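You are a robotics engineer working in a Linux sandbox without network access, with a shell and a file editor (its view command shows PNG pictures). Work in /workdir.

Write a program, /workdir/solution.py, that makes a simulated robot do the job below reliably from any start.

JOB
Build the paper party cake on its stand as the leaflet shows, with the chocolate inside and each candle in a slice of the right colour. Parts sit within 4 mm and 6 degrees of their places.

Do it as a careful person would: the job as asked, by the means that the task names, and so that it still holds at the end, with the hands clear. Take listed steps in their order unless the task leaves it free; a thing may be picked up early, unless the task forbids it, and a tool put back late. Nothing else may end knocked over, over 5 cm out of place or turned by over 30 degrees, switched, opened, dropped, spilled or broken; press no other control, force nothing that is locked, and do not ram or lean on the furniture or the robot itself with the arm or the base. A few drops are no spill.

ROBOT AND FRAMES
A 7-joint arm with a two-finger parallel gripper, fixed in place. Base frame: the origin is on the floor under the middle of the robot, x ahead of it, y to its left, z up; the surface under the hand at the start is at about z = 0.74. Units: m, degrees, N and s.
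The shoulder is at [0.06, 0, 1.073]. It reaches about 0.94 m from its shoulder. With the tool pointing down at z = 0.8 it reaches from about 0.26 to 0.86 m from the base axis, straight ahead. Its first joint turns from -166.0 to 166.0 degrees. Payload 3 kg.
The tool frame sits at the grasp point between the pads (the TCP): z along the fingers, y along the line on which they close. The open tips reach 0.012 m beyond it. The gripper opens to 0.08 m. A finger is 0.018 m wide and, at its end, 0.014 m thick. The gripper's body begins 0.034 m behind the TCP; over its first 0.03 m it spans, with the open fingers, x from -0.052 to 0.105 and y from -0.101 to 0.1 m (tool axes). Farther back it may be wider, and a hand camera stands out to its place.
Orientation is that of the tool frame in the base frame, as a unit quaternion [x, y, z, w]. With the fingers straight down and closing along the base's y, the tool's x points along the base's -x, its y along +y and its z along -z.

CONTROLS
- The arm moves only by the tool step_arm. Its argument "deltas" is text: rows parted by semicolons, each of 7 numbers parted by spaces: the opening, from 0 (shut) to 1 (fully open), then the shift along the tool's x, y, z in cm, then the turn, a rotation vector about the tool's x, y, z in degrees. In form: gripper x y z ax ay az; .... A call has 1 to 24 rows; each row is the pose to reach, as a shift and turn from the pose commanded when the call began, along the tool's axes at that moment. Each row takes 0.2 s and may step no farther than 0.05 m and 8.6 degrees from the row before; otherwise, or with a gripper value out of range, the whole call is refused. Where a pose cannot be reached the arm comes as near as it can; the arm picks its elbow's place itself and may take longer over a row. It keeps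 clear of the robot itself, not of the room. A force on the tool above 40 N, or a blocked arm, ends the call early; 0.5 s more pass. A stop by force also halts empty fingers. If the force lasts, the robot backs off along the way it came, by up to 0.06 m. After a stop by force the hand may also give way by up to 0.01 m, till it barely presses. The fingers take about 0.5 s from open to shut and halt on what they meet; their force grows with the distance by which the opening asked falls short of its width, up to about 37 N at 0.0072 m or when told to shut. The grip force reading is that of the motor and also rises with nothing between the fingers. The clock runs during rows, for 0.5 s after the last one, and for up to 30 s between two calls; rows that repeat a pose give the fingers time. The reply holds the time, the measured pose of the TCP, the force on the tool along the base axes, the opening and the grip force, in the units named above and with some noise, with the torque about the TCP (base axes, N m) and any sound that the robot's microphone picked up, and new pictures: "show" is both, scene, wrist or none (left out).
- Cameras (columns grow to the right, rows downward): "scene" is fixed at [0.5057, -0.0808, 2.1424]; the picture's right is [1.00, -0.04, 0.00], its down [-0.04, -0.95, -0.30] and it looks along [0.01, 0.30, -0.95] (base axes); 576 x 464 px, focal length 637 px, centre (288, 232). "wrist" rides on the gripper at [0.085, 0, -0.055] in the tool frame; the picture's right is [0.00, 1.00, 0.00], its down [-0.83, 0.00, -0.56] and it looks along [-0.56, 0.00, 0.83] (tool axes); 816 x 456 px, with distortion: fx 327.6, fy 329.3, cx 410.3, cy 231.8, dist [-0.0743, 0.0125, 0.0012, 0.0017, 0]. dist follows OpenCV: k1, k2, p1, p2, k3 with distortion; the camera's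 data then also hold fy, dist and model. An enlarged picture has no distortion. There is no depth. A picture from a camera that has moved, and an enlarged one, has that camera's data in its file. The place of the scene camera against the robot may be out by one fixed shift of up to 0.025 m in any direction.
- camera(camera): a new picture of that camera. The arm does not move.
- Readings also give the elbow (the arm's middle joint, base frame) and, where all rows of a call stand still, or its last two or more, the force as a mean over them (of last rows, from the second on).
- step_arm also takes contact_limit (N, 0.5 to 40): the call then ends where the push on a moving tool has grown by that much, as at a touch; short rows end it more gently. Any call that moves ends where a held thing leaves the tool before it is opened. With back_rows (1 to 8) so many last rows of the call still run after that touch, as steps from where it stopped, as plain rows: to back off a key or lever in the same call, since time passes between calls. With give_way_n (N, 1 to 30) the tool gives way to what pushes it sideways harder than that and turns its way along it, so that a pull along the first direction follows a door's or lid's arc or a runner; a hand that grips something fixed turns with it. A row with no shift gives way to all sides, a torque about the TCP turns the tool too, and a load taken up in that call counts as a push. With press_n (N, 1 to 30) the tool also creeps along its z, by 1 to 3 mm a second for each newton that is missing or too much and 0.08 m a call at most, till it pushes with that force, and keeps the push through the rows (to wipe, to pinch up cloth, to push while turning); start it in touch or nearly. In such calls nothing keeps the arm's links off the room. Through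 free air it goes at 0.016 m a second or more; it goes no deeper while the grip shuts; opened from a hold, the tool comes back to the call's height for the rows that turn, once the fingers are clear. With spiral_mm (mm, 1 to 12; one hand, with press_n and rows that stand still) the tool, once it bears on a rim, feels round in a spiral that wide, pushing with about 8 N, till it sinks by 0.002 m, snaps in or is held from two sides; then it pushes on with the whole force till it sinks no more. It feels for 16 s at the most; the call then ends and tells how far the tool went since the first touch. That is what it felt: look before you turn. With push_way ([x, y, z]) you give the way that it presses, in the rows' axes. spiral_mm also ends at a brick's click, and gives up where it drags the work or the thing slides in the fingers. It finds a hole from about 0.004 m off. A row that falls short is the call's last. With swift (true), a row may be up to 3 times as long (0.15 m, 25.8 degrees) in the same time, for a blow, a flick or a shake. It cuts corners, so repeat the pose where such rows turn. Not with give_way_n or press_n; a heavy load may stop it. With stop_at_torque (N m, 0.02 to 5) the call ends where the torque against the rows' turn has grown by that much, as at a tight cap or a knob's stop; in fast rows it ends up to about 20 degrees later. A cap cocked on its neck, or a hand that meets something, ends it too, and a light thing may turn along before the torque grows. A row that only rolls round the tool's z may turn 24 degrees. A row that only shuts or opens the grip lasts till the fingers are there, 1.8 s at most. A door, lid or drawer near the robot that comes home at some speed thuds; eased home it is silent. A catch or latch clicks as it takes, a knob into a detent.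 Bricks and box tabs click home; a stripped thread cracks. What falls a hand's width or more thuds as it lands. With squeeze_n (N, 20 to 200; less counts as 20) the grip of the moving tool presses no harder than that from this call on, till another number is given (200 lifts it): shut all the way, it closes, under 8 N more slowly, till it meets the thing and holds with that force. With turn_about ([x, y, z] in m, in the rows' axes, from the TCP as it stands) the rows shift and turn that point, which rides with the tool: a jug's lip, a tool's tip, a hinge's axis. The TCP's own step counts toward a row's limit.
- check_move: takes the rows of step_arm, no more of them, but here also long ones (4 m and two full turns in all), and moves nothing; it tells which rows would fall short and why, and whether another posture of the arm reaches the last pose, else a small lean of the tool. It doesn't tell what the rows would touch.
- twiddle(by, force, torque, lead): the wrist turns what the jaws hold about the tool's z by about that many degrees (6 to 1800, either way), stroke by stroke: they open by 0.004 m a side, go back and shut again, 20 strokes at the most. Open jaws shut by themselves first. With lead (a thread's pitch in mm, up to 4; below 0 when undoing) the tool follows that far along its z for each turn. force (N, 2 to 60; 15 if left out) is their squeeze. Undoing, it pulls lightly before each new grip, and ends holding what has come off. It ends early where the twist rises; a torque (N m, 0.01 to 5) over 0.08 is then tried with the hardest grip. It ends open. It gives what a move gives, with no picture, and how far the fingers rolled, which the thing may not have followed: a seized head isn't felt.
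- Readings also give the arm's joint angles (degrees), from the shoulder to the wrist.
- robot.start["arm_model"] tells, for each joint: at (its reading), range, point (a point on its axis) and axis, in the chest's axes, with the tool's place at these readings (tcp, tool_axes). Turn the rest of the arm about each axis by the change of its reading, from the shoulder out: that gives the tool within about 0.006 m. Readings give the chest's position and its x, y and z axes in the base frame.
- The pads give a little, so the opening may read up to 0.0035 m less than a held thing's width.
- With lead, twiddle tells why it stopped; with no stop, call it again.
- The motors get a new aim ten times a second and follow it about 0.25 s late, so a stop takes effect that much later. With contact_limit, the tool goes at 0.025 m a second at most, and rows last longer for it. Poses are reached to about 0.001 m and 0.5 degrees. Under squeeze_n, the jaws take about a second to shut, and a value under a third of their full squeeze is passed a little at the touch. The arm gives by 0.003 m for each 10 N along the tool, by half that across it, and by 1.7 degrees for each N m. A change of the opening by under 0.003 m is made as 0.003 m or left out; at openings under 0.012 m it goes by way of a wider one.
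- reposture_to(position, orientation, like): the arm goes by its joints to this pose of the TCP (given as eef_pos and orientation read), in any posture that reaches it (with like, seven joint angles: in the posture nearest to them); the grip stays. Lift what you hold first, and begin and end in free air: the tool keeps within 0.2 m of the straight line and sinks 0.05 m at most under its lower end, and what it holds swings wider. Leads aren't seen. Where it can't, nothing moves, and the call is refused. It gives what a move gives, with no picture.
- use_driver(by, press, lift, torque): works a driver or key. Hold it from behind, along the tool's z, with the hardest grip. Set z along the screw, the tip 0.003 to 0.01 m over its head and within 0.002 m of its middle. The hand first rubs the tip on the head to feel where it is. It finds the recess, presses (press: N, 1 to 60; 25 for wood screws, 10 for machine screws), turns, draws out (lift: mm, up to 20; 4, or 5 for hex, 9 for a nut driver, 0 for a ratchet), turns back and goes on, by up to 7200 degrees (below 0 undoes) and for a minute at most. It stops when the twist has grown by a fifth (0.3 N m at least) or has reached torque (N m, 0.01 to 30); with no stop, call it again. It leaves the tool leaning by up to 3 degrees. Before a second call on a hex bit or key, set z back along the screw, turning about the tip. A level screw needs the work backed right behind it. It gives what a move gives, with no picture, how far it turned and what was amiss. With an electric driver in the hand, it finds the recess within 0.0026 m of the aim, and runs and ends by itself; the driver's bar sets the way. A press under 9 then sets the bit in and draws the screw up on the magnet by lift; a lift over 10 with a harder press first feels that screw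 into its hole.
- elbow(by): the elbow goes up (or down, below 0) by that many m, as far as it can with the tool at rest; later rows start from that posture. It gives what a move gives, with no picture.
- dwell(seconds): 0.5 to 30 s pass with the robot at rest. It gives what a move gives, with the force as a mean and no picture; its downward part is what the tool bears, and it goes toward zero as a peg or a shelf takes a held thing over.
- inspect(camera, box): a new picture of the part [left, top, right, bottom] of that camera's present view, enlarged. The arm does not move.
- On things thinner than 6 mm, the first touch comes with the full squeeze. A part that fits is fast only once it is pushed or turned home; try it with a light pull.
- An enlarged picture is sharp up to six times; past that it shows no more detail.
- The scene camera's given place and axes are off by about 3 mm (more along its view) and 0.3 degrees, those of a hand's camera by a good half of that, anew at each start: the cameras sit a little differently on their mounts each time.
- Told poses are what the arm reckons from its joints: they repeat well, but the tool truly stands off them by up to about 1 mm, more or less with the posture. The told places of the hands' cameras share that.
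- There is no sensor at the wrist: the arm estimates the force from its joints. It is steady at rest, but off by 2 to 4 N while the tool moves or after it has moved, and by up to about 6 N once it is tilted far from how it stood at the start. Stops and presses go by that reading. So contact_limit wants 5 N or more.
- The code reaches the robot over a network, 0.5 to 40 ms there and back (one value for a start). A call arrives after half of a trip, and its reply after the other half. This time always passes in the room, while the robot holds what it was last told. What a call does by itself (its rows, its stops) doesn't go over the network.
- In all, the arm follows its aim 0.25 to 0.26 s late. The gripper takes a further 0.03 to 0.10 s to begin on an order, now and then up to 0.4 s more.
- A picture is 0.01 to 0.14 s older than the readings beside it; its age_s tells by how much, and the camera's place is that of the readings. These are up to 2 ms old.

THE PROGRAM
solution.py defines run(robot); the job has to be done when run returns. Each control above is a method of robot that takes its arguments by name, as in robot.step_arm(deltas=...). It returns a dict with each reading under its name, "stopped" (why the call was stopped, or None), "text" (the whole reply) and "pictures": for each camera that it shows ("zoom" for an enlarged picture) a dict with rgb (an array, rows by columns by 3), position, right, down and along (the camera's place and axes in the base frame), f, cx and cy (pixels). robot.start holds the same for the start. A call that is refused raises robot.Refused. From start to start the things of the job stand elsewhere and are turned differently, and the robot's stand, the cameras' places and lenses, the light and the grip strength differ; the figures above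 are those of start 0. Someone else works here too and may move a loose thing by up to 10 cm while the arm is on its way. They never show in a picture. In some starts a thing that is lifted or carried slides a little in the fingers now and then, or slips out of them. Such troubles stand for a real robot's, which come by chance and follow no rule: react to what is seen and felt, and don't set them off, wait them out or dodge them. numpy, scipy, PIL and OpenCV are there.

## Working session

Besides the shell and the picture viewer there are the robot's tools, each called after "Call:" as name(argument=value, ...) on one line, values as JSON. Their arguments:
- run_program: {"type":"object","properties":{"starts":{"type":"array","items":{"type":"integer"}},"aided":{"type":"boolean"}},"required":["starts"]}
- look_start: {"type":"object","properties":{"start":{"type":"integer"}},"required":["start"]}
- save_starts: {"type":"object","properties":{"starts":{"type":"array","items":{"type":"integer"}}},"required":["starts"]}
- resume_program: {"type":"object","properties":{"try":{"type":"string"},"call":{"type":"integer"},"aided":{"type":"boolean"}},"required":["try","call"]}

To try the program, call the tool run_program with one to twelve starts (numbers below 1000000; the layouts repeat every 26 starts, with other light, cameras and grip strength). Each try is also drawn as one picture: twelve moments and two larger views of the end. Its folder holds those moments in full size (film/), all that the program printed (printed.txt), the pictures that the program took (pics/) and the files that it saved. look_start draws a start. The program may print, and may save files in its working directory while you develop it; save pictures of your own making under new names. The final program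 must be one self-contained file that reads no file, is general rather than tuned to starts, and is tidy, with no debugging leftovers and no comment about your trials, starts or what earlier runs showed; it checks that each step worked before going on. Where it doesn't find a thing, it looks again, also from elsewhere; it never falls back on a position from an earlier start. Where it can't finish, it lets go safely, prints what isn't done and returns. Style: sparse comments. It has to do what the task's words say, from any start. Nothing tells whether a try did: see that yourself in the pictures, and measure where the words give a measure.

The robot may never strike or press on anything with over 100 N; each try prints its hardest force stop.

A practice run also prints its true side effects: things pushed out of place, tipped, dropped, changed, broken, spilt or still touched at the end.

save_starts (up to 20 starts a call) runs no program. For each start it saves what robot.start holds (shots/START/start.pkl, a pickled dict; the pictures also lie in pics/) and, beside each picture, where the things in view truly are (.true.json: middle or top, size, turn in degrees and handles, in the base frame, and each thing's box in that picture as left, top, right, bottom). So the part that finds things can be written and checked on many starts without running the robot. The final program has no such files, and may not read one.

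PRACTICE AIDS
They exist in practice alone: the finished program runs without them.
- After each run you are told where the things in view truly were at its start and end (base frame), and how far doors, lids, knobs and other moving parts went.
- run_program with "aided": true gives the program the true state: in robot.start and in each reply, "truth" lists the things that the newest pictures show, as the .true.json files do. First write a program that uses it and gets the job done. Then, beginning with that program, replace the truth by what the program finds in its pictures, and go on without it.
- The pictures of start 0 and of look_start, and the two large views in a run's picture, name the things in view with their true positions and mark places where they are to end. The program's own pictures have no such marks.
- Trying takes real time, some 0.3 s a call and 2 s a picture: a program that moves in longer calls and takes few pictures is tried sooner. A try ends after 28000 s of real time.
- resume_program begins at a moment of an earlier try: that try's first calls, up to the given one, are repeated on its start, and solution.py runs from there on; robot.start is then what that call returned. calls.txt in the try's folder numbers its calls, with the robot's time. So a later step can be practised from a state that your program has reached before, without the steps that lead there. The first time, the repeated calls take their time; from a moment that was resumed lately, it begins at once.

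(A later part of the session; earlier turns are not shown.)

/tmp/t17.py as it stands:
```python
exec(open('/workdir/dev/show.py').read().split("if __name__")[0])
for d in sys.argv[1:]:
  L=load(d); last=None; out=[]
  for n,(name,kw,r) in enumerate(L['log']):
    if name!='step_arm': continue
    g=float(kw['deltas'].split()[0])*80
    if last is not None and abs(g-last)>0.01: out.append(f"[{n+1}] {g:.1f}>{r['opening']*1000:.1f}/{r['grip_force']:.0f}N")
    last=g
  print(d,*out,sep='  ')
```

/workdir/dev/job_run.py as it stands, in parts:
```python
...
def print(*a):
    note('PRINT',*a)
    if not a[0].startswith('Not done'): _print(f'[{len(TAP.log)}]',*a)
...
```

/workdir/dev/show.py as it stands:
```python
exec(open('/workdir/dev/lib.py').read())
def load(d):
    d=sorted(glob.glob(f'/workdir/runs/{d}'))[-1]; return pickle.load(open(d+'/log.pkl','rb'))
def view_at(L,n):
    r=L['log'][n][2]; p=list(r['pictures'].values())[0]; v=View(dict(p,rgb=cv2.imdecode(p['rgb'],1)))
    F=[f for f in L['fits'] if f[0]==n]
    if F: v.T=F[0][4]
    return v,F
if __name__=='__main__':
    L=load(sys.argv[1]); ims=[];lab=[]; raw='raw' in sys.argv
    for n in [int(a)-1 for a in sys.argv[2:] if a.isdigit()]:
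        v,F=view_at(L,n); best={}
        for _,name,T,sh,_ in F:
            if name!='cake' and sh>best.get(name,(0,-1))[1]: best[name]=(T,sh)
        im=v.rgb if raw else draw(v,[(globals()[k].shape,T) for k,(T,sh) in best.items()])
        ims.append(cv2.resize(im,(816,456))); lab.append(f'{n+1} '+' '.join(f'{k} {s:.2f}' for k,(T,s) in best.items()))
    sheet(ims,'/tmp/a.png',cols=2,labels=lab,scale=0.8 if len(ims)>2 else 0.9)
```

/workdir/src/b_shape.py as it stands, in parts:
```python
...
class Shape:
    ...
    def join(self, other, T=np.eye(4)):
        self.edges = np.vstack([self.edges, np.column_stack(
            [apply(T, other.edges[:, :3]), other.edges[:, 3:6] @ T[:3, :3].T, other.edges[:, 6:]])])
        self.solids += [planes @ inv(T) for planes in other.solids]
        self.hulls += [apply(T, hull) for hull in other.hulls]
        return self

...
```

```bash
cd /workdir; for k in 7 9 1 3; do echo "== $k"; python3 /tmp/t17.py 017_start$k | sed -E 's/  \[[0-9]+\] (61\.5|57\.5|56\.0|17\.[02]|13\.[02]|68\.0|64\.0|38\.0|34\.0|46\.0|42\.0|62\.5)>[0-9.]+\/0N//g; s/  \[[0-9]+\] 0\.0>[567]\.[0-9]\/[0-9]+N//g' | cut -c1-900; done
```

```text
== 7
017_start7  [48] 50.6>50.3/6N  [70] 50.6>51.0/2N  [71] 55.8>56.0/0N  [72] 50.4>51.0/3N  [91] 50.6>50.3/7N  [113] 50.6>51.0/3N  [114] 55.8>56.0/0N  [115] 50.5>51.0/3N  [138] 50.6>50.3/6N  [157] 50.6>51.0/2N  [158] 55.8>56.0/0N  [159] 50.4>51.0/0N  [160] 55.5>56.0/0N  [161] 50.2>50.0/0N  [162] 54.5>55.0/0N  [163] 49.2>49.0/0N  [164] 53.5>54.0/0N  [165] 48.2>48.3/1N  [166] 52.9>53.2/0N  [167] 47.6>48.0/2N
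== 9
017_start9  [48] 50.6>51.9/0N  [50] 50.6>51.9/0N  [52] 50.6>51.9/0N  [54] 50.6>51.9/0N  [56] 50.6>51.9/0N  [58] 50.6>50.2/9N  [79] 50.6>52.2/0N  [81] 50.6>51.0/3N  [82] 55.8>56.0/0N  [83] 50.5>51.9/0N  [84] 55.8>56.0/0N  [85] 50.5>51.9/0N  [86] 55.8>56.0/0N  [87] 50.5>51.9/0N  [88] 55.8>56.0/0N  [89] 50.5>51.9/0N  [99] 50.6>50.2/9N  [114] 73.3>73.1/0N  [119] 67.8>68.1/0N  [120] 62.4>64.1/0N  [121] 67.8>68.1/0N  [122] 62.4>64.1/0N  [123] 67.8>68.1/0N  [124] 62.4>64.1/0N  [125] 67.8>68.1/0N  [126] 62.4>62.6/2N  [127] 67.4>67.6/0N  [128] 62.0>63.5/0N  [129] 67.4>67.6/0N  [130] 62.0>62.3/4N  [143] 69.3>69.3/0N  [153] 50.6>51.0/3N  [154] 55.9>56.0/0N  [155] 50.5>51.9/0N  [156] 55.9>56.0/0N  [157] 50.5>51.9/0N  [158] 55.9>56.0/0N  [159] 50.5>51.9/0N  [160] 55.9>56.0/0N  [161] 50.5>50.2/8N  [180] 50.6>52.2/0N  [182] 50.6>50.2/8N  [200] 50.6>50.8/3N  [222] 0.0>57.1/18N  [243] 0.0>26.1/18N  [262]
== 1
017_start1  [51] 50.6>50.5/7N  [72] 50.6>51.2/2N  [73] 55.9>56.1/0N  [74] 50.6>51.2/3N  [87] 73.3>72.8/0N  [92] 67.8>67.9/0N  [93] 62.4>62.6/3N  [94] 67.4>67.6/0N  [95] 62.1>62.6/3N  [104] 69.3>69.8/0N  [114] 50.6>51.2/2N  [116] 50.6>50.5/7N  [134] 50.6>51.2/2N  [136] 50.6>51.2/3N  [158] 50.6>48.0/25N  [177] 0.0>57.0/20N  [195] 0.0>26.4/18N  [217] 57.2>57.3/0N  [218] 61.8>62.3/0N  [219] 56.5>56.7/2N  [220] 61.4>61.7/0N  [221] 56.0>56.4/3N  [242] 0.0>33.8/18N
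== 3
017_start3  [53] 50.6>52.0/0N  [55] 50.6>50.4/8N  [76] 50.6>50.2/7N  [96] 50.6>50.3/8N  [117] 50.6>50.4/8N  [138] 50.6>50.3/8N  [158] 50.6>50.3/7N  [178] 0.0>56.5/19N  [196] 0.0>26.2/19N  [217] 57.2>58.2/0N  [219] 57.2>57.5/2N  [220] 62.2>62.5/0N  [221] 56.8>56.4/7N  [239] 0.0>34.7/18N
```

```bash
cd /workdir && sed -n '/CHOOSE blue/,$p' runs/017_start1/notes.txt | cut -c1-110; sed -n '/^\[30[4-9]\]/,/^\[331\]/p' runs/017_start3/notes.txt | cut -c1-110 | head -30
```

```text
[276] CHOOSE blue candle cost 4.5 pitch 10 w 7 tip 32.0 r 0.72
[279]  sight [-0.5  0.6  0.2] [ 0.4 -0.1  0. ] [0.93]
[281] step 6 stop: None F [ 0.1 -1.9 -0.1] z 0.7950 open 17.0 
[282]  sight [-0.2  0.2 -0.6] [ 0.2  0.  -0. ] [0.84]
[287]  held [-1.5  0.2  0.6] [ 0.3 -0.5  0.3] [0.91] open 7.1/30.1
[287]  cake [-0.4  0.6 -0.6] [ 0.   0.  -0.1] [-0.5  0.6 -0.4] [0.  0.1 0.3] [0.58, 0.86]
[288] step 8 stop: None F [-1.3 -1.3  0.5] z 0.8734 open 7.1 
[289]  held [ 2.1 -0.   1.1] [0.  3.3 0. ] [0.89] open 7.1/29.7
[289]  cake [-0.2  0.1 -0.2] [ 0.   0.  -0.3] [-0.2  0.1 -0. ] [-0.   0.  -0.2] [0.58, 0.86]
[290] step 8 stop: None F [-0.5 -1.   0.5] z 0.8738 open 7.1 
[291]  held [2.1 0.  1.3] [0.  3.6 0. ] [0.8] open 7.1/30.5
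[291]  cake [-0.1  0.1  0. ] [ 0.   0.  -0.2] [0.  0.  0.1] [-0.  0. -0.] [0.6, 0.88]
[291] PRINT Trying again: the blue candle has turned in the fingers.
[291] PRINT Stopped: no way to set the blue candle down.
[291] PRINT Not done: the blue candle is not in its place.
[291] PRINT Not done: the blue candle is not in its place.
[291] PRINT Not done: the blue candle is not in its place.
[291] PRINT Not done: the yellow candle is not in its place.
[291] PRINT Not done: the yellow candle is not in its place.
[291] PRINT Not done: the yellow candle is not in its place.
[305]  held [-0.1  0.4  0.5] [ 0.1 -0.2  0. ] [0.92] open 6.9/29.9
[305]  cake [-0.  -0.4  0.3] [0. 0. 0.] [ 0.  -0.4  0.2] [-0.1  0.   0.1] [0.72, 0.98]
[306] step 8 stop: None F [-0.2 -0.5  0.7] z 0.8713 open 6.9 
[307]  held [2.1 0.  0.8] [-0.   2.8 -0. ] [0.9] open 6.9/30.2
[307]  cake [-0.5  0.1  0.1] [ 0.   0.  -0.1] [-0.4 -0.1  0. ] [-0.  0. -0.] [0.63, 0.97]
[308] step 8 stop: None F [-0.6  0.4  1.4] z 0.8725 open 6.9 
[309]  held [-2.  -0.1 -0.9] [ 0.  -2.9  0. ] [0.74, '..', 0.92] open 6.9/30.3
[309]  cake [-0.   0.1 -0. ] [ 0.  0. -0.] [ 0.  -0.  -0.1] [-0.  0. -0.] [0.68, 0.97]
[310] step 8 stop: None F [-1.4  0.9  1. ] z 0.8714 open 6.9 
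[311]  held [2.3 0.1 0.9] [-0.1  3.2 -0. ] [0.9] open 6.9/29.9
[311]  cake [ 0.1  0.1 -0. ] [ 0.  0. -0.] [ 0.1  0.1 -0.1] [-0.  0.  0.] [0.66, 0.99]
[312] step 8 stop: None F [-1.4  0.4  1.1] z 0.8722 open 6.9 
[313]  held [ 1.9 -0.   0.9] [0. 3. 0.] [0.81] open 6.9/29.7
[313]  cake [ 0.  -0.2  0.1] [ 0.  0. -0.] [ 0.  -0.3  0.1] [-0.   0.  -0.1] [0.67, 0.97]
[314] step 8 stop: None F [-0.6  0.5 -1.5] z 0.8725 open 6.9 
[315] step 6 stop: in row 3: F [-0.7  0.1  1.3] z 0.8678 open 6.9 
[316]  held [-3.3 -0.1 -0.6] [ 0.1 -3.7  0.1] [0.9] open 6.9/29.2
[316]  cake [0. 0. 0.] [ 0.  0. -0.]  [0.31]
[316]  left 12.3
[317] PRINT Trying again: the blue candle did not go home.
[319]  held [-1.5  0.1 -0.6] [-0.1 -2.  -0. ] [0.92] open 6.9/29.4
[319]  cake [-0.1  0.1 -0. ] [0. 0. 0.] [-0.2  0.2 -0. ] [-0.   0.   0.1] [0.73, 0.98]
[320] step 8 stop: None F [-0.5 -0.6  0.9] z 0.8723 open 6.9 
[321]  held [ 0.3 -0.  -0.3] [-0.  -0.2 -0. ] [0.92] open 6.9/29.4
[321]  cake [ 0.2  0.  -0. ] [ 0.   0.  -0.1] [ 0.2 -0.  -0. ] [-0.  0. -0.] [0.67, 0.99]
[322] step 8 stop: None F [ 0.6 -0.5 -1. ] z 0.8720 open 6.9 
[323]  held [ 0.1  0.  -0.1] [-0.  -0.1 -0. ] [0.94] open 6.9/29.8
[323]  cake [-0.  -0.   0.1] [ 0.  0. -0.] [-0.  -0.   0.1] [-0.  0. -0.] [0.67, 0.99]
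[324] step 8 stop: None F [ 0.7  0.1 -0.6] z 0.8718 open 6.8 
[325]  held [ 0.2 -0.  -0.1] [ 0.  -0.1  0. ] [0.92] open 6.8/30.4
```

```bash
cd /workdir && cat > /tmp/t19.py <<'E'
exec(open('/workdir/dev/show.py').read().split("if __name__")[0])
for d in sys.argv[1:]:
  L=load(d); out=[]
  for n,(name,kw,r) in enumerate(L['log'][:200]):
    if name!='step_arm': continue
    g=float(kw['deltas'].split()[0])*80
    if g==0 and 45<r['opening']*1000<52: out.append(f"{'c' if 'contact_limit' in kw else ''}{kw['deltas'].count(';')+1}:{r['opening']*1000:.1f}/{r['grip_force']:.0f}")
    elif out: print(d[:3],n,*out); out=[]
E
python3 /tmp/t19.py 012_start3 013_start3
cat > solution.py <<'E'
def run(robot):
    def go(w,z=0,n=2,**k):
        r=robot.step_arm(deltas=';'.join([f'{w/80:.5f} 0 0 {z} 0 0 0']*n),squeeze_n=20,**k); return r['opening']*1000,r['grip_force']
    f=lambda r:f'{r[0]:.1f}/{r[1]:.0f}'
    for more in (0,0,0,0,0.6,0.6,0.6,1.2,1.2,1.2,1.6,1.6,1.6,0,0,0):
        go(57); a=go(0); w=a[0]+more
        print(more,f(a),f(go(w)),f(go(w,-1)),f(go(w,0,8)),f(go(w,1)),end=' | ')
    print(); go(61.5)
E
```

```text
012 59 2:49.2/17 5:49.2/17 20:49.2/17 4:49.2/17 4:49.2/17 4:49.2/17 c10:49.2/17
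012 80 2:49.1/17 5:49.1/18 20:49.1/17 3:49.1/17 4:49.1/18 4:49.1/18 4:49.1/18 c10:49.1/18
012 98 2:49.0/18 5:49.0/18 20:49.0/18 6:49.0/18 4:49.0/18 c10:49.0/18
012 119 2:49.2/16 5:48.5/17 18:48.5/18 4:48.5/17 4:48.5/17 c10:48.4/17 c3:48.4/17
012 136 2:49.0/18 5:49.0/18 15:49.0/18 4:49.0/18 c10:49.0/18
012 155 2:48.7/16 5:48.0/18 20:48.0/17 6:48.0/17 4:48.0/17 4:48.0/17 c10:48.0/17
013 57 2:49.2/17 5:49.2/17 20:49.2/17 4:49.2/17 4:49.2/17 c10:49.2/17
013 76 2:49.3/18 5:49.2/18 20:49.2/18 3:49.2/18 4:49.2/18 4:49.2/19 c10:49.3/19
013 94 2:49.2/18 5:49.2/18 20:49.2/18 6:49.2/18 4:49.2/18 c10:49.2/18
013 114 2:49.1/17 5:49.1/17 18:49.1/17 4:49.1/17 4:49.1/17 c10:49.1/16
013 133 2:49.3/19 5:49.3/18 15:49.2/18 4:49.2/18 4:49.2/18 c10:49.3/18
013 150 2:49.1/17 5:49.1/17 20:48.4/18 1:48.4/17 4:48.4/18 c10:48.3/17
013 166 2:48.4/17 5:48.4/18 7:48.4/17 4:48.4/17 c10:48.4/17
013 187 2:47.9/18 5:47.9/18 7:47.9/18 4:47.9/18 c10:47.9/17 c3:47.7/17
```

Call:
resume_program(try="013_start3", call=49)

```text
start 3: the program ran to its end; ended at 191 s after 97 calls; force stops 0; side effects: pc slice0 broken; picture: runs/018_start3/film.png
truly, at the start (base frame, m): cake slice box middle [0.416, 0.586, 0.768], turned -45.0 degrees; paper candle middle [0.622, 0.375, 0.782], turned -45.0 degrees; cake slice box middle [0.26, 0.448, 0.768], turned 152.0 degrees; paper candle middle [0.654, 0.343, 0.782], turned -45.0 degrees; cake slice box middle [0.216, 0.739, 0.766], turned -29.0 degrees; paper candle middle [0.615, 0.304, 0.782], turned -45.0 degrees; cake slice box middle [0.322, 0.332, 0.768], turned 41.0 degrees; paper candle middle [0.686, 0.311, 0.782], turned -45.0 degrees; cake slice box middle [0.188, 0.541, 0.768], turned -147.0 degrees; paper candle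 middle [0.583, 0.336, 0.782], turned -45.0 degrees; cake slice box middle [0.255, 0.623, 0.768], turned -153.0 degrees; paper candle middle [0.647, 0.272, 0.782], turned -45.0 degrees; round tier box middle [0.673, 0.43, 0.767], turned 61.0 degrees; foil-wrapped chocolate middle [0.742, 0.255, 0.758], turned -45.0 degrees; round tier lid middle [0.578, 0.098, 0.761], turned -61.0 degrees; small top tier middle [0.596, 0.21, 0.761], turned -51.0 degrees
truly, at the end (base frame, m): cake slice box middle [0.417, 0.586, 0.768], turned -45.0 degrees; paper candle middle [0.622, 0.375, 0.782], turned -45.0 degrees; cake slice box middle [0.26, 0.448, 0.768], turned 152.0 degrees; paper candle middle [0.654, 0.343, 0.782], turned -45.0 degrees; cake slice box middle [0.216, 0.739, 0.766], turned -28.0 degrees; paper candle middle [0.686, 0.311, 0.782], turned -45.0 degrees; cake slice box middle [0.188, 0.541, 0.768], turned -147.0 degrees; cake slice box middle [0.255, 0.623, 0.768], turned -153.0 degrees; round tier box middle [0.673, 0.43, 0.767], turned 60.0 degrees; foil-wrapped chocolate middle [0.742, 0.255, 0.758], turned -45.0 degrees; round tier lid middle [0.578, 0.098, 0.761], turned -61.0 degrees; small top tier middle [0.596, 0.21, 0.761], turned -51.0 degrees; star topper middle [0.697, 0.209, 0.783], turned -45.0 degrees; cake stand middle [0.481, 0.438, 0.77], turned -45.0 degrees; cake project board middle [0.445, 0.403, 0.751], turned -45.0 degrees; cake leaflet middle [0.664, 0.657, 0.873], turned -47.0 degrees
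0 49.0/17 50.0/5 50.0/5 50.0/4 50.0/5 | 0 48.5/18 49.6/5 49.6/5 49.6/5 49.6/5 | 0 48.2/18 49.4/5 49.4/5 49.4/4 49.4/5 | 0 48.0/18 49.2/4 49.2/5 49.2/5 49.2/5 | 0.6 47.9/18 45.5/27 49.0/0 49.0/0 49.0/0 | 0.6 44.7/19 43.1/30 45.5/0 45.5/0 45.5/0 | 0.6 42.3/19 41.3/32 40.1/28 40.1/28 40.1/29 | 1.2 40.5/19 41.9/1 41.9/1 41.9/2 41.9/1 | 1.2 40.5/19 41.9/1 41.9/2 41.9/2 41.9/2 | 1.2 40.5/19 41.9/2 41.9/2 41.9/2 41.9/2 | 1.6 40.5/19 42.5/0 42.5/0 42.5/0 42.5/0 | 1.6 40.6/17 42.6/0 42.6/0 42.6/0 42.6/0 | 1.6 40.5/19 42.3/0 42.3/0 42.3/0 42.3/0 | 0 40.5/19 41.6/5 41.6/4 41.6/4 41.5/4 | 0 40.5/19 41.6/4 41.6/4 41.6/4 41.6/4 | 0 40.5/19 41.6/4 41.6/4 41.6/4 41.6/4 |
```

```bash
cd /workdir && sed -i 's/for more in (.*):/for more in (-0.3,-0.3,-0.3,-0.3,-0.3,-0.6,-0.6,-0.6,-1,-1,-1,-0.3,-0.3,-0.3,-0.3,-0.3,0.1,0.1,0.2,0.2):/; s/,f(go(w,-1)),f(go(w,0,8)),f(go(w,1)),end/,f(go(w,0,5)),end/; s/go(57); a=go(0)/go(61.5); a=go(0)/' solution.py && sed -n 45,48p runs/017_start9/calls.txt; grep -n "SITS brown" runs/017_start1/notes.txt | tail -1 | cut -c1-110;  sed -n '/^\[158\]/,/SITS/p' runs/017_start1/notes.txt | grep held | cut -c1-90
```

```text
45 59.1 s step_arm
46 59.1 s inspect
47 60.3 s step_arm
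48 61.4 s step_arm
106:[169]  SITS brown slice True [-0.9 -0.4 -0.2] tilt 0.1 yaw -0.3 [0.63, 0.7]
[162]  held [ 0.4  0.3 -0.3] [-0.4  0.1 -0.2] [0.86] open 48.0/24.3
[164]  held [0. 0. 0.] [-0.  0. -0.] [0.86] open 48.0/24.2
[166]  held [-1.2 -0.7  0.1] [ 0.9 -1.2  1.6] [0.68, '..', 0.68] open 48.0/24.9
```

Call:
resume_program(try="017_start9", call=46)

```text
start 9: the program ran to its end; ended at 179 s after 81 calls; force stops 0; side effects: pc slice2 broken; picture: runs/019_start9/film.png
truly, at the start (base frame, m): cake slice box middle [0.479, 0.63, 0.764], turned 132.0 degrees; paper candle middle [0.622, 0.375, 0.782], turned -45.0 degrees; cake slice box middle [0.273, 0.381, 0.768], turned -126.0 degrees; paper candle middle [0.654, 0.343, 0.782], turned -45.0 degrees; cake slice box middle [0.168, 0.652, 0.768], turned 64.0 degrees; paper candle middle [0.615, 0.304, 0.782], turned -45.0 degrees; cake slice box middle [0.365, 0.307, 0.768], turned 31.0 degrees; paper candle middle [0.686, 0.311, 0.782], turned -45.0 degrees; cake slice box middle [0.189, 0.481, 0.768], turned 24.0 degrees; paper candle middle [0.583, 0.336, 0.782], turned -45.0 degrees; cake slice box middle [0.397, 0.684, 0.768], turned -21.0 degrees; paper candle middle [0.647, 0.272, 0.782], turned -45.0 degrees; round tier box middle [0.484, 0.238, 0.771], turned -126.0 degrees; foil-wrapped chocolate middle [0.742, 0.255, 0.758], turned -45.0 degrees; round tier lid middle [0.617, 0.192, 0.761], turned 76.0 degrees; small top tier middle [0.75, 0.192, 0.761], turned -133.0 degrees
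truly, at the end (base frame, m): cake slice box middle [0.48, 0.63, 0.764], turned 131.0 degrees; paper candle middle [0.622, 0.375, 0.782], turned -45.0 degrees; cake slice box middle [0.273, 0.381, 0.768], turned -126.0 degrees; paper candle middle [0.654, 0.343, 0.782], turned -45.0 degrees; cake slice box middle [0.169, 0.652, 0.768], turned 64.0 degrees; paper candle middle [0.615, 0.304, 0.782], turned -45.0 degrees; cake slice box middle [0.365, 0.307, 0.768], turned 31.0 degrees; paper candle middle [0.686, 0.311, 0.782], turned -45.0 degrees; cake slice box middle [0.189, 0.481, 0.768], turned 24.0 degrees; paper candle middle [0.583, 0.336, 0.782], turned -45.0 degrees; cake slice box middle [0.397, 0.684, 0.768], turned -21.0 degrees; paper candle middle [0.647, 0.272, 0.782], turned -45.0 degrees; round tier box middle [0.484, 0.238, 0.771], turned -126.0 degrees; foil-wrapped chocolate middle [0.742, 0.255, 0.758], turned -45.0 degrees; round tier lid middle [0.617, 0.192, 0.761], turned 76.0 degrees; small top tier middle [0.75, 0.192, 0.761], turned -133.0 degrees
-0.3 49.6/17 49.3/0 49.3/0 | -0.3 45.8/17 45.8/0 45.8/0 | -0.3 43.2/17 40.9/34 40.9/34 | -0.3 41.5/17 39.4/36 39.4/36 | -0.3 40.0/17 38.6/38 38.6/38 | -0.6 39.1/18 39.7/7 39.7/8 | -0.6 39.1/17 39.7/7 39.7/8 | -0.6 39.1/18 39.7/7 39.7/7 | -1 39.1/18 39.7/7 39.7/7 | -1 39.1/18 39.7/7 39.7/8 | -1 39.1/17 39.7/7 39.7/7 | -0.3 39.1/17 37.7/39 37.7/39 | -0.3 38.3/17 39.7/0 38.9/3 | -0.3 37.7/17 36.8/41 36.8/40 | -0.3 37.4/17 36.5/40 36.5/41 | -0.3 37.1/17 38.6/0 37.7/8 | 0.1 37.1/17 38.0/4 38.0/4 | 0.1 37.1/17 38.9/0 36.5/40 | 0.2 37.1/17 38.9/0 38.9/0 | 0.2 37.1/18 38.0/5 38.0/4 |
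```

```bash
cd /workdir; ls; wc -l src/*.py dev/*.py; cat build.sh; cat src/a_head.py src/b_shape.py
```

```text
build.sh
dev
pics
runs
shots
solution.py
src
start0
   87 src/a_head.py
  100 src/b_shape.py
  187 src/c_vision.py
  163 src/d_parts.py
  202 src/e_arm.py
  272 src/f_table.py
  313 src/g_job.py
   52 dev/base.py
  134 dev/dims.py
   56 dev/job_run.py
   50 dev/lib.py
   15 dev/mont.py
   87 dev/old_explore.py
   11 dev/ortho.py
   17 dev/show.py
   12 dev/sub.py
   23 dev/survey_run.py
 1781 total
#!/bin/sh
cd /workdir; cat src/*.py "$@" > solution.py; python3 -m py_compile solution.py; rm -rf __pycache__; wc -l solution.py
"""Builds the paper party cake on its stand, step by step as the leaflet shows."""
import itertools
from collections import namedtuple

import cv2
import numpy as np
from numpy.linalg import inv, norm
from scipy import ndimage
from scipy.spatial import ConvexHull
from scipy.spatial.transform import Rotation

MM = 1e-3
UP = np.array([0.0, 0.0, 1.0])


# ---------------------------------------------------------------- poses

def pose(p=(0, 0, 0), R=None):
    T = np.eye(4)
    T[:3, 3] = p
    if R is not None:
        T[:3, :3] = R
    return T


def turn(axis, degrees):
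    c, s = np.cos(np.radians(degrees)), np.sin(np.radians(degrees))
    i, j = {'x': (1, 2), 'y': (2, 0), 'z': (0, 1)}[axis]
    T = np.eye(4)
    T[i, i], T[i, j], T[j, i], T[j, j] = c, -s, s, c
    return T


def apply(T, points):
    return np.asarray(points) @ T[:3, :3].T + T[:3, 3]


def shifted(T, by):
    return pose(T[:3, 3] + by, T[:3, :3])


def rotvec(R):
    return Rotation.from_matrix(R[:3, :3]).as_rotvec()


def rotmat(v):
    return cv2.Rodrigues(np.asarray(v, float))[0]


def difference(A, B):
    """The shift and the turn (base axes) that take A to B."""
    return np.r_[B[:3, 3] - A[:3, 3], rotvec(B @ inv(A))]


def nudged(T, step):
    return pose(T[:3, 3] + step[:3], rotmat(step[3:]) @ T[:3, :3])


def unit(v):
    return v / np.maximum(norm(v, axis=-1, keepdims=True), 1e-12)


def wrap(angle, period=360.0):
    return (angle + period / 2) % period - period / 2


def heading(v):
    return np.degrees(np.arctan2(v[1], v[0]))


def flat(degrees):
    return np.array([np.cos(np.radians(degrees)), np.sin(np.radians(degrees)), 0.0])


def tilt(T):
    return np.degrees(np.arccos(np.clip(T[2, 2], -1, 1)))


def level(T):
    """The nearest upright pose."""
    return pose(T[:3, 3]) @ turn('z', np.degrees(np.arctan2(T[1, 0] - T[0, 1], T[0, 0] + T[1, 1])))


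def apart(A, B):
    return norm(A[:3, 3] - B[:3, 3])


# ---------------------------------------------------------------- shapes (drawn in mm, origin under the middle)

def planes_of(points, grow=0.0):
    planes = np.unique(ConvexHull(points).equations.round(7), axis=0)
    return planes - (0, 0, 0, grow)


def ring(r, z, n):
    a = np.arange(n) * 2 * np.pi / n
    return np.column_stack([r * np.cos(a), r * np.sin(a), np.full(n, float(z))])


def cuboid(x, y, z):
    return np.array(list(itertools.product(x, y, z)), float)


def skin_of(points, step):
    """Points spread over the convex hull of the given ones."""
    out = []
    for corners in points[ConvexHull(points).simplices]:
        n = int(norm(corners - np.roll(corners, 1, 0), axis=1).max() / step * 1.5) + 1
        out.append(np.array([(i, j, n - i - j) for i in range(n + 1) for j in range(n + 1 - i)]) / n @ corners)
    out = np.vstack([points, *out])
    return out[np.unique((out / step).round(), axis=0, return_index=True)[1]]


class Shape:
    """Edges to fit to pictures, and convex bodies that hide and collide."""

    def __init__(self, smooth=False):
        self.smooth = smooth  # shows its outline only
        self.edges = np.zeros((0, 8))  # point, direction, weight, and +1 or -1 where the inner side is lighter or darker
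        self.cones, self.solids, self.hulls = [], [], []

    def add(self, points, along, weight, inside):
        rows = np.column_stack([points * MM, along, np.tile((weight, inside), (len(points), 1))])
        self.edges = np.vstack([self.edges, rows])
        return self

    def line(self, a, b, weight=1.0, step=2.0, inside=0):
        a, b = np.array(a, float), np.array(b, float)
        n = max(int(round(norm(b - a) / step)), 2)
        points = a + (np.arange(n)[:, None] + 0.7) / (n + 0.4) * (b - a)
        return self.add(points, np.tile(unit(b - a), (n, 1)), weight, inside)

    def loop(self, corners, weight=1.0, step=2.0, inside=0):
        for a, b in zip(corners, np.roll(corners, -1, 0)):
            self.line(a, b, weight, step, inside)
        return self

    def circle(self, r, z, n, weight=1.0, x=0.0, arc=180.0, inside=0):
        a = np.radians(((np.arange(n) + 0.5) / n * 2 - 1) * arc)
        points = np.column_stack([x + r * np.cos(a), r * np.sin(a), np.full(n, float(z))])
        return self.add(points, np.column_stack([-np.sin(a), np.cos(a), np.zeros(n)]), weight, inside)

    def cone(self, r0, z0, r1, z1, n, weight=1.0):
        for share in (np.arange(n) + 0.5) / n:
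            self.cones.append(((r0 + share * (r1 - r0)) * MM, (z0 + share * (z1 - z0)) * MM, (r1 - r0) / (z1 - z0), weight))
        return self

    def solid(self, points, hides=True):
        self.hulls.append(np.array(points, float) * MM)
        if hides:
            self.solids.append(planes_of(self.hulls[-1], -0.2 * MM))
        return self

    def drum(self, *profile, hides=True):
        return self.solid(np.vstack([ring(r, z, 36 if r > 10 else 12) for r, z in profile]), hides)

    def join(self, other, T=np.eye(4)):
        self.edges = np.vstack([self.edges, np.column_stack(
            [apply(T, other.edges[:, :3]), other.edges[:, 3:6] @ T[:3, :3].T, other.edges[:, 6:]])])
        self.solids += [planes @ inv(T) for planes in other.solids]
        self.hulls += [apply(T, hull) for hull in other.hulls]
        return self

    @property
    def corners(self):
        return np.vstack(self.hulls)

    @property
    def bulk(self):
        return self.edges[:, 6].sum() + 2 * sum(cone[3] for cone in self.cones)

    def solids_at(self, T):
        return [planes @ inv(T) for planes in self.solids]

    def outline(self, eye):
        """The fixed edges, with the contours that the round parts show to this eye."""
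        rows = [self.edges]
        if self.cones:
            r, z, slope, weight = np.array(self.cones).T
            cos = (r + slope * (eye[2] - z)) / max(np.hypot(eye[0], eye[1]), 1e-6)
            for side in (-1, 1):
                a = np.arctan2(eye[1], eye[0]) + side * np.arccos(np.clip(cos, -1, 1))
                along = unit(np.column_stack([slope * np.cos(a), slope * np.sin(a), np.ones(len(a))]))
                rows.append(np.column_stack([r * np.cos(a), r * np.sin(a), z, along, weight, 0 * z])[np.abs(cos) < 0.95])
        return np.vstack(rows)
```

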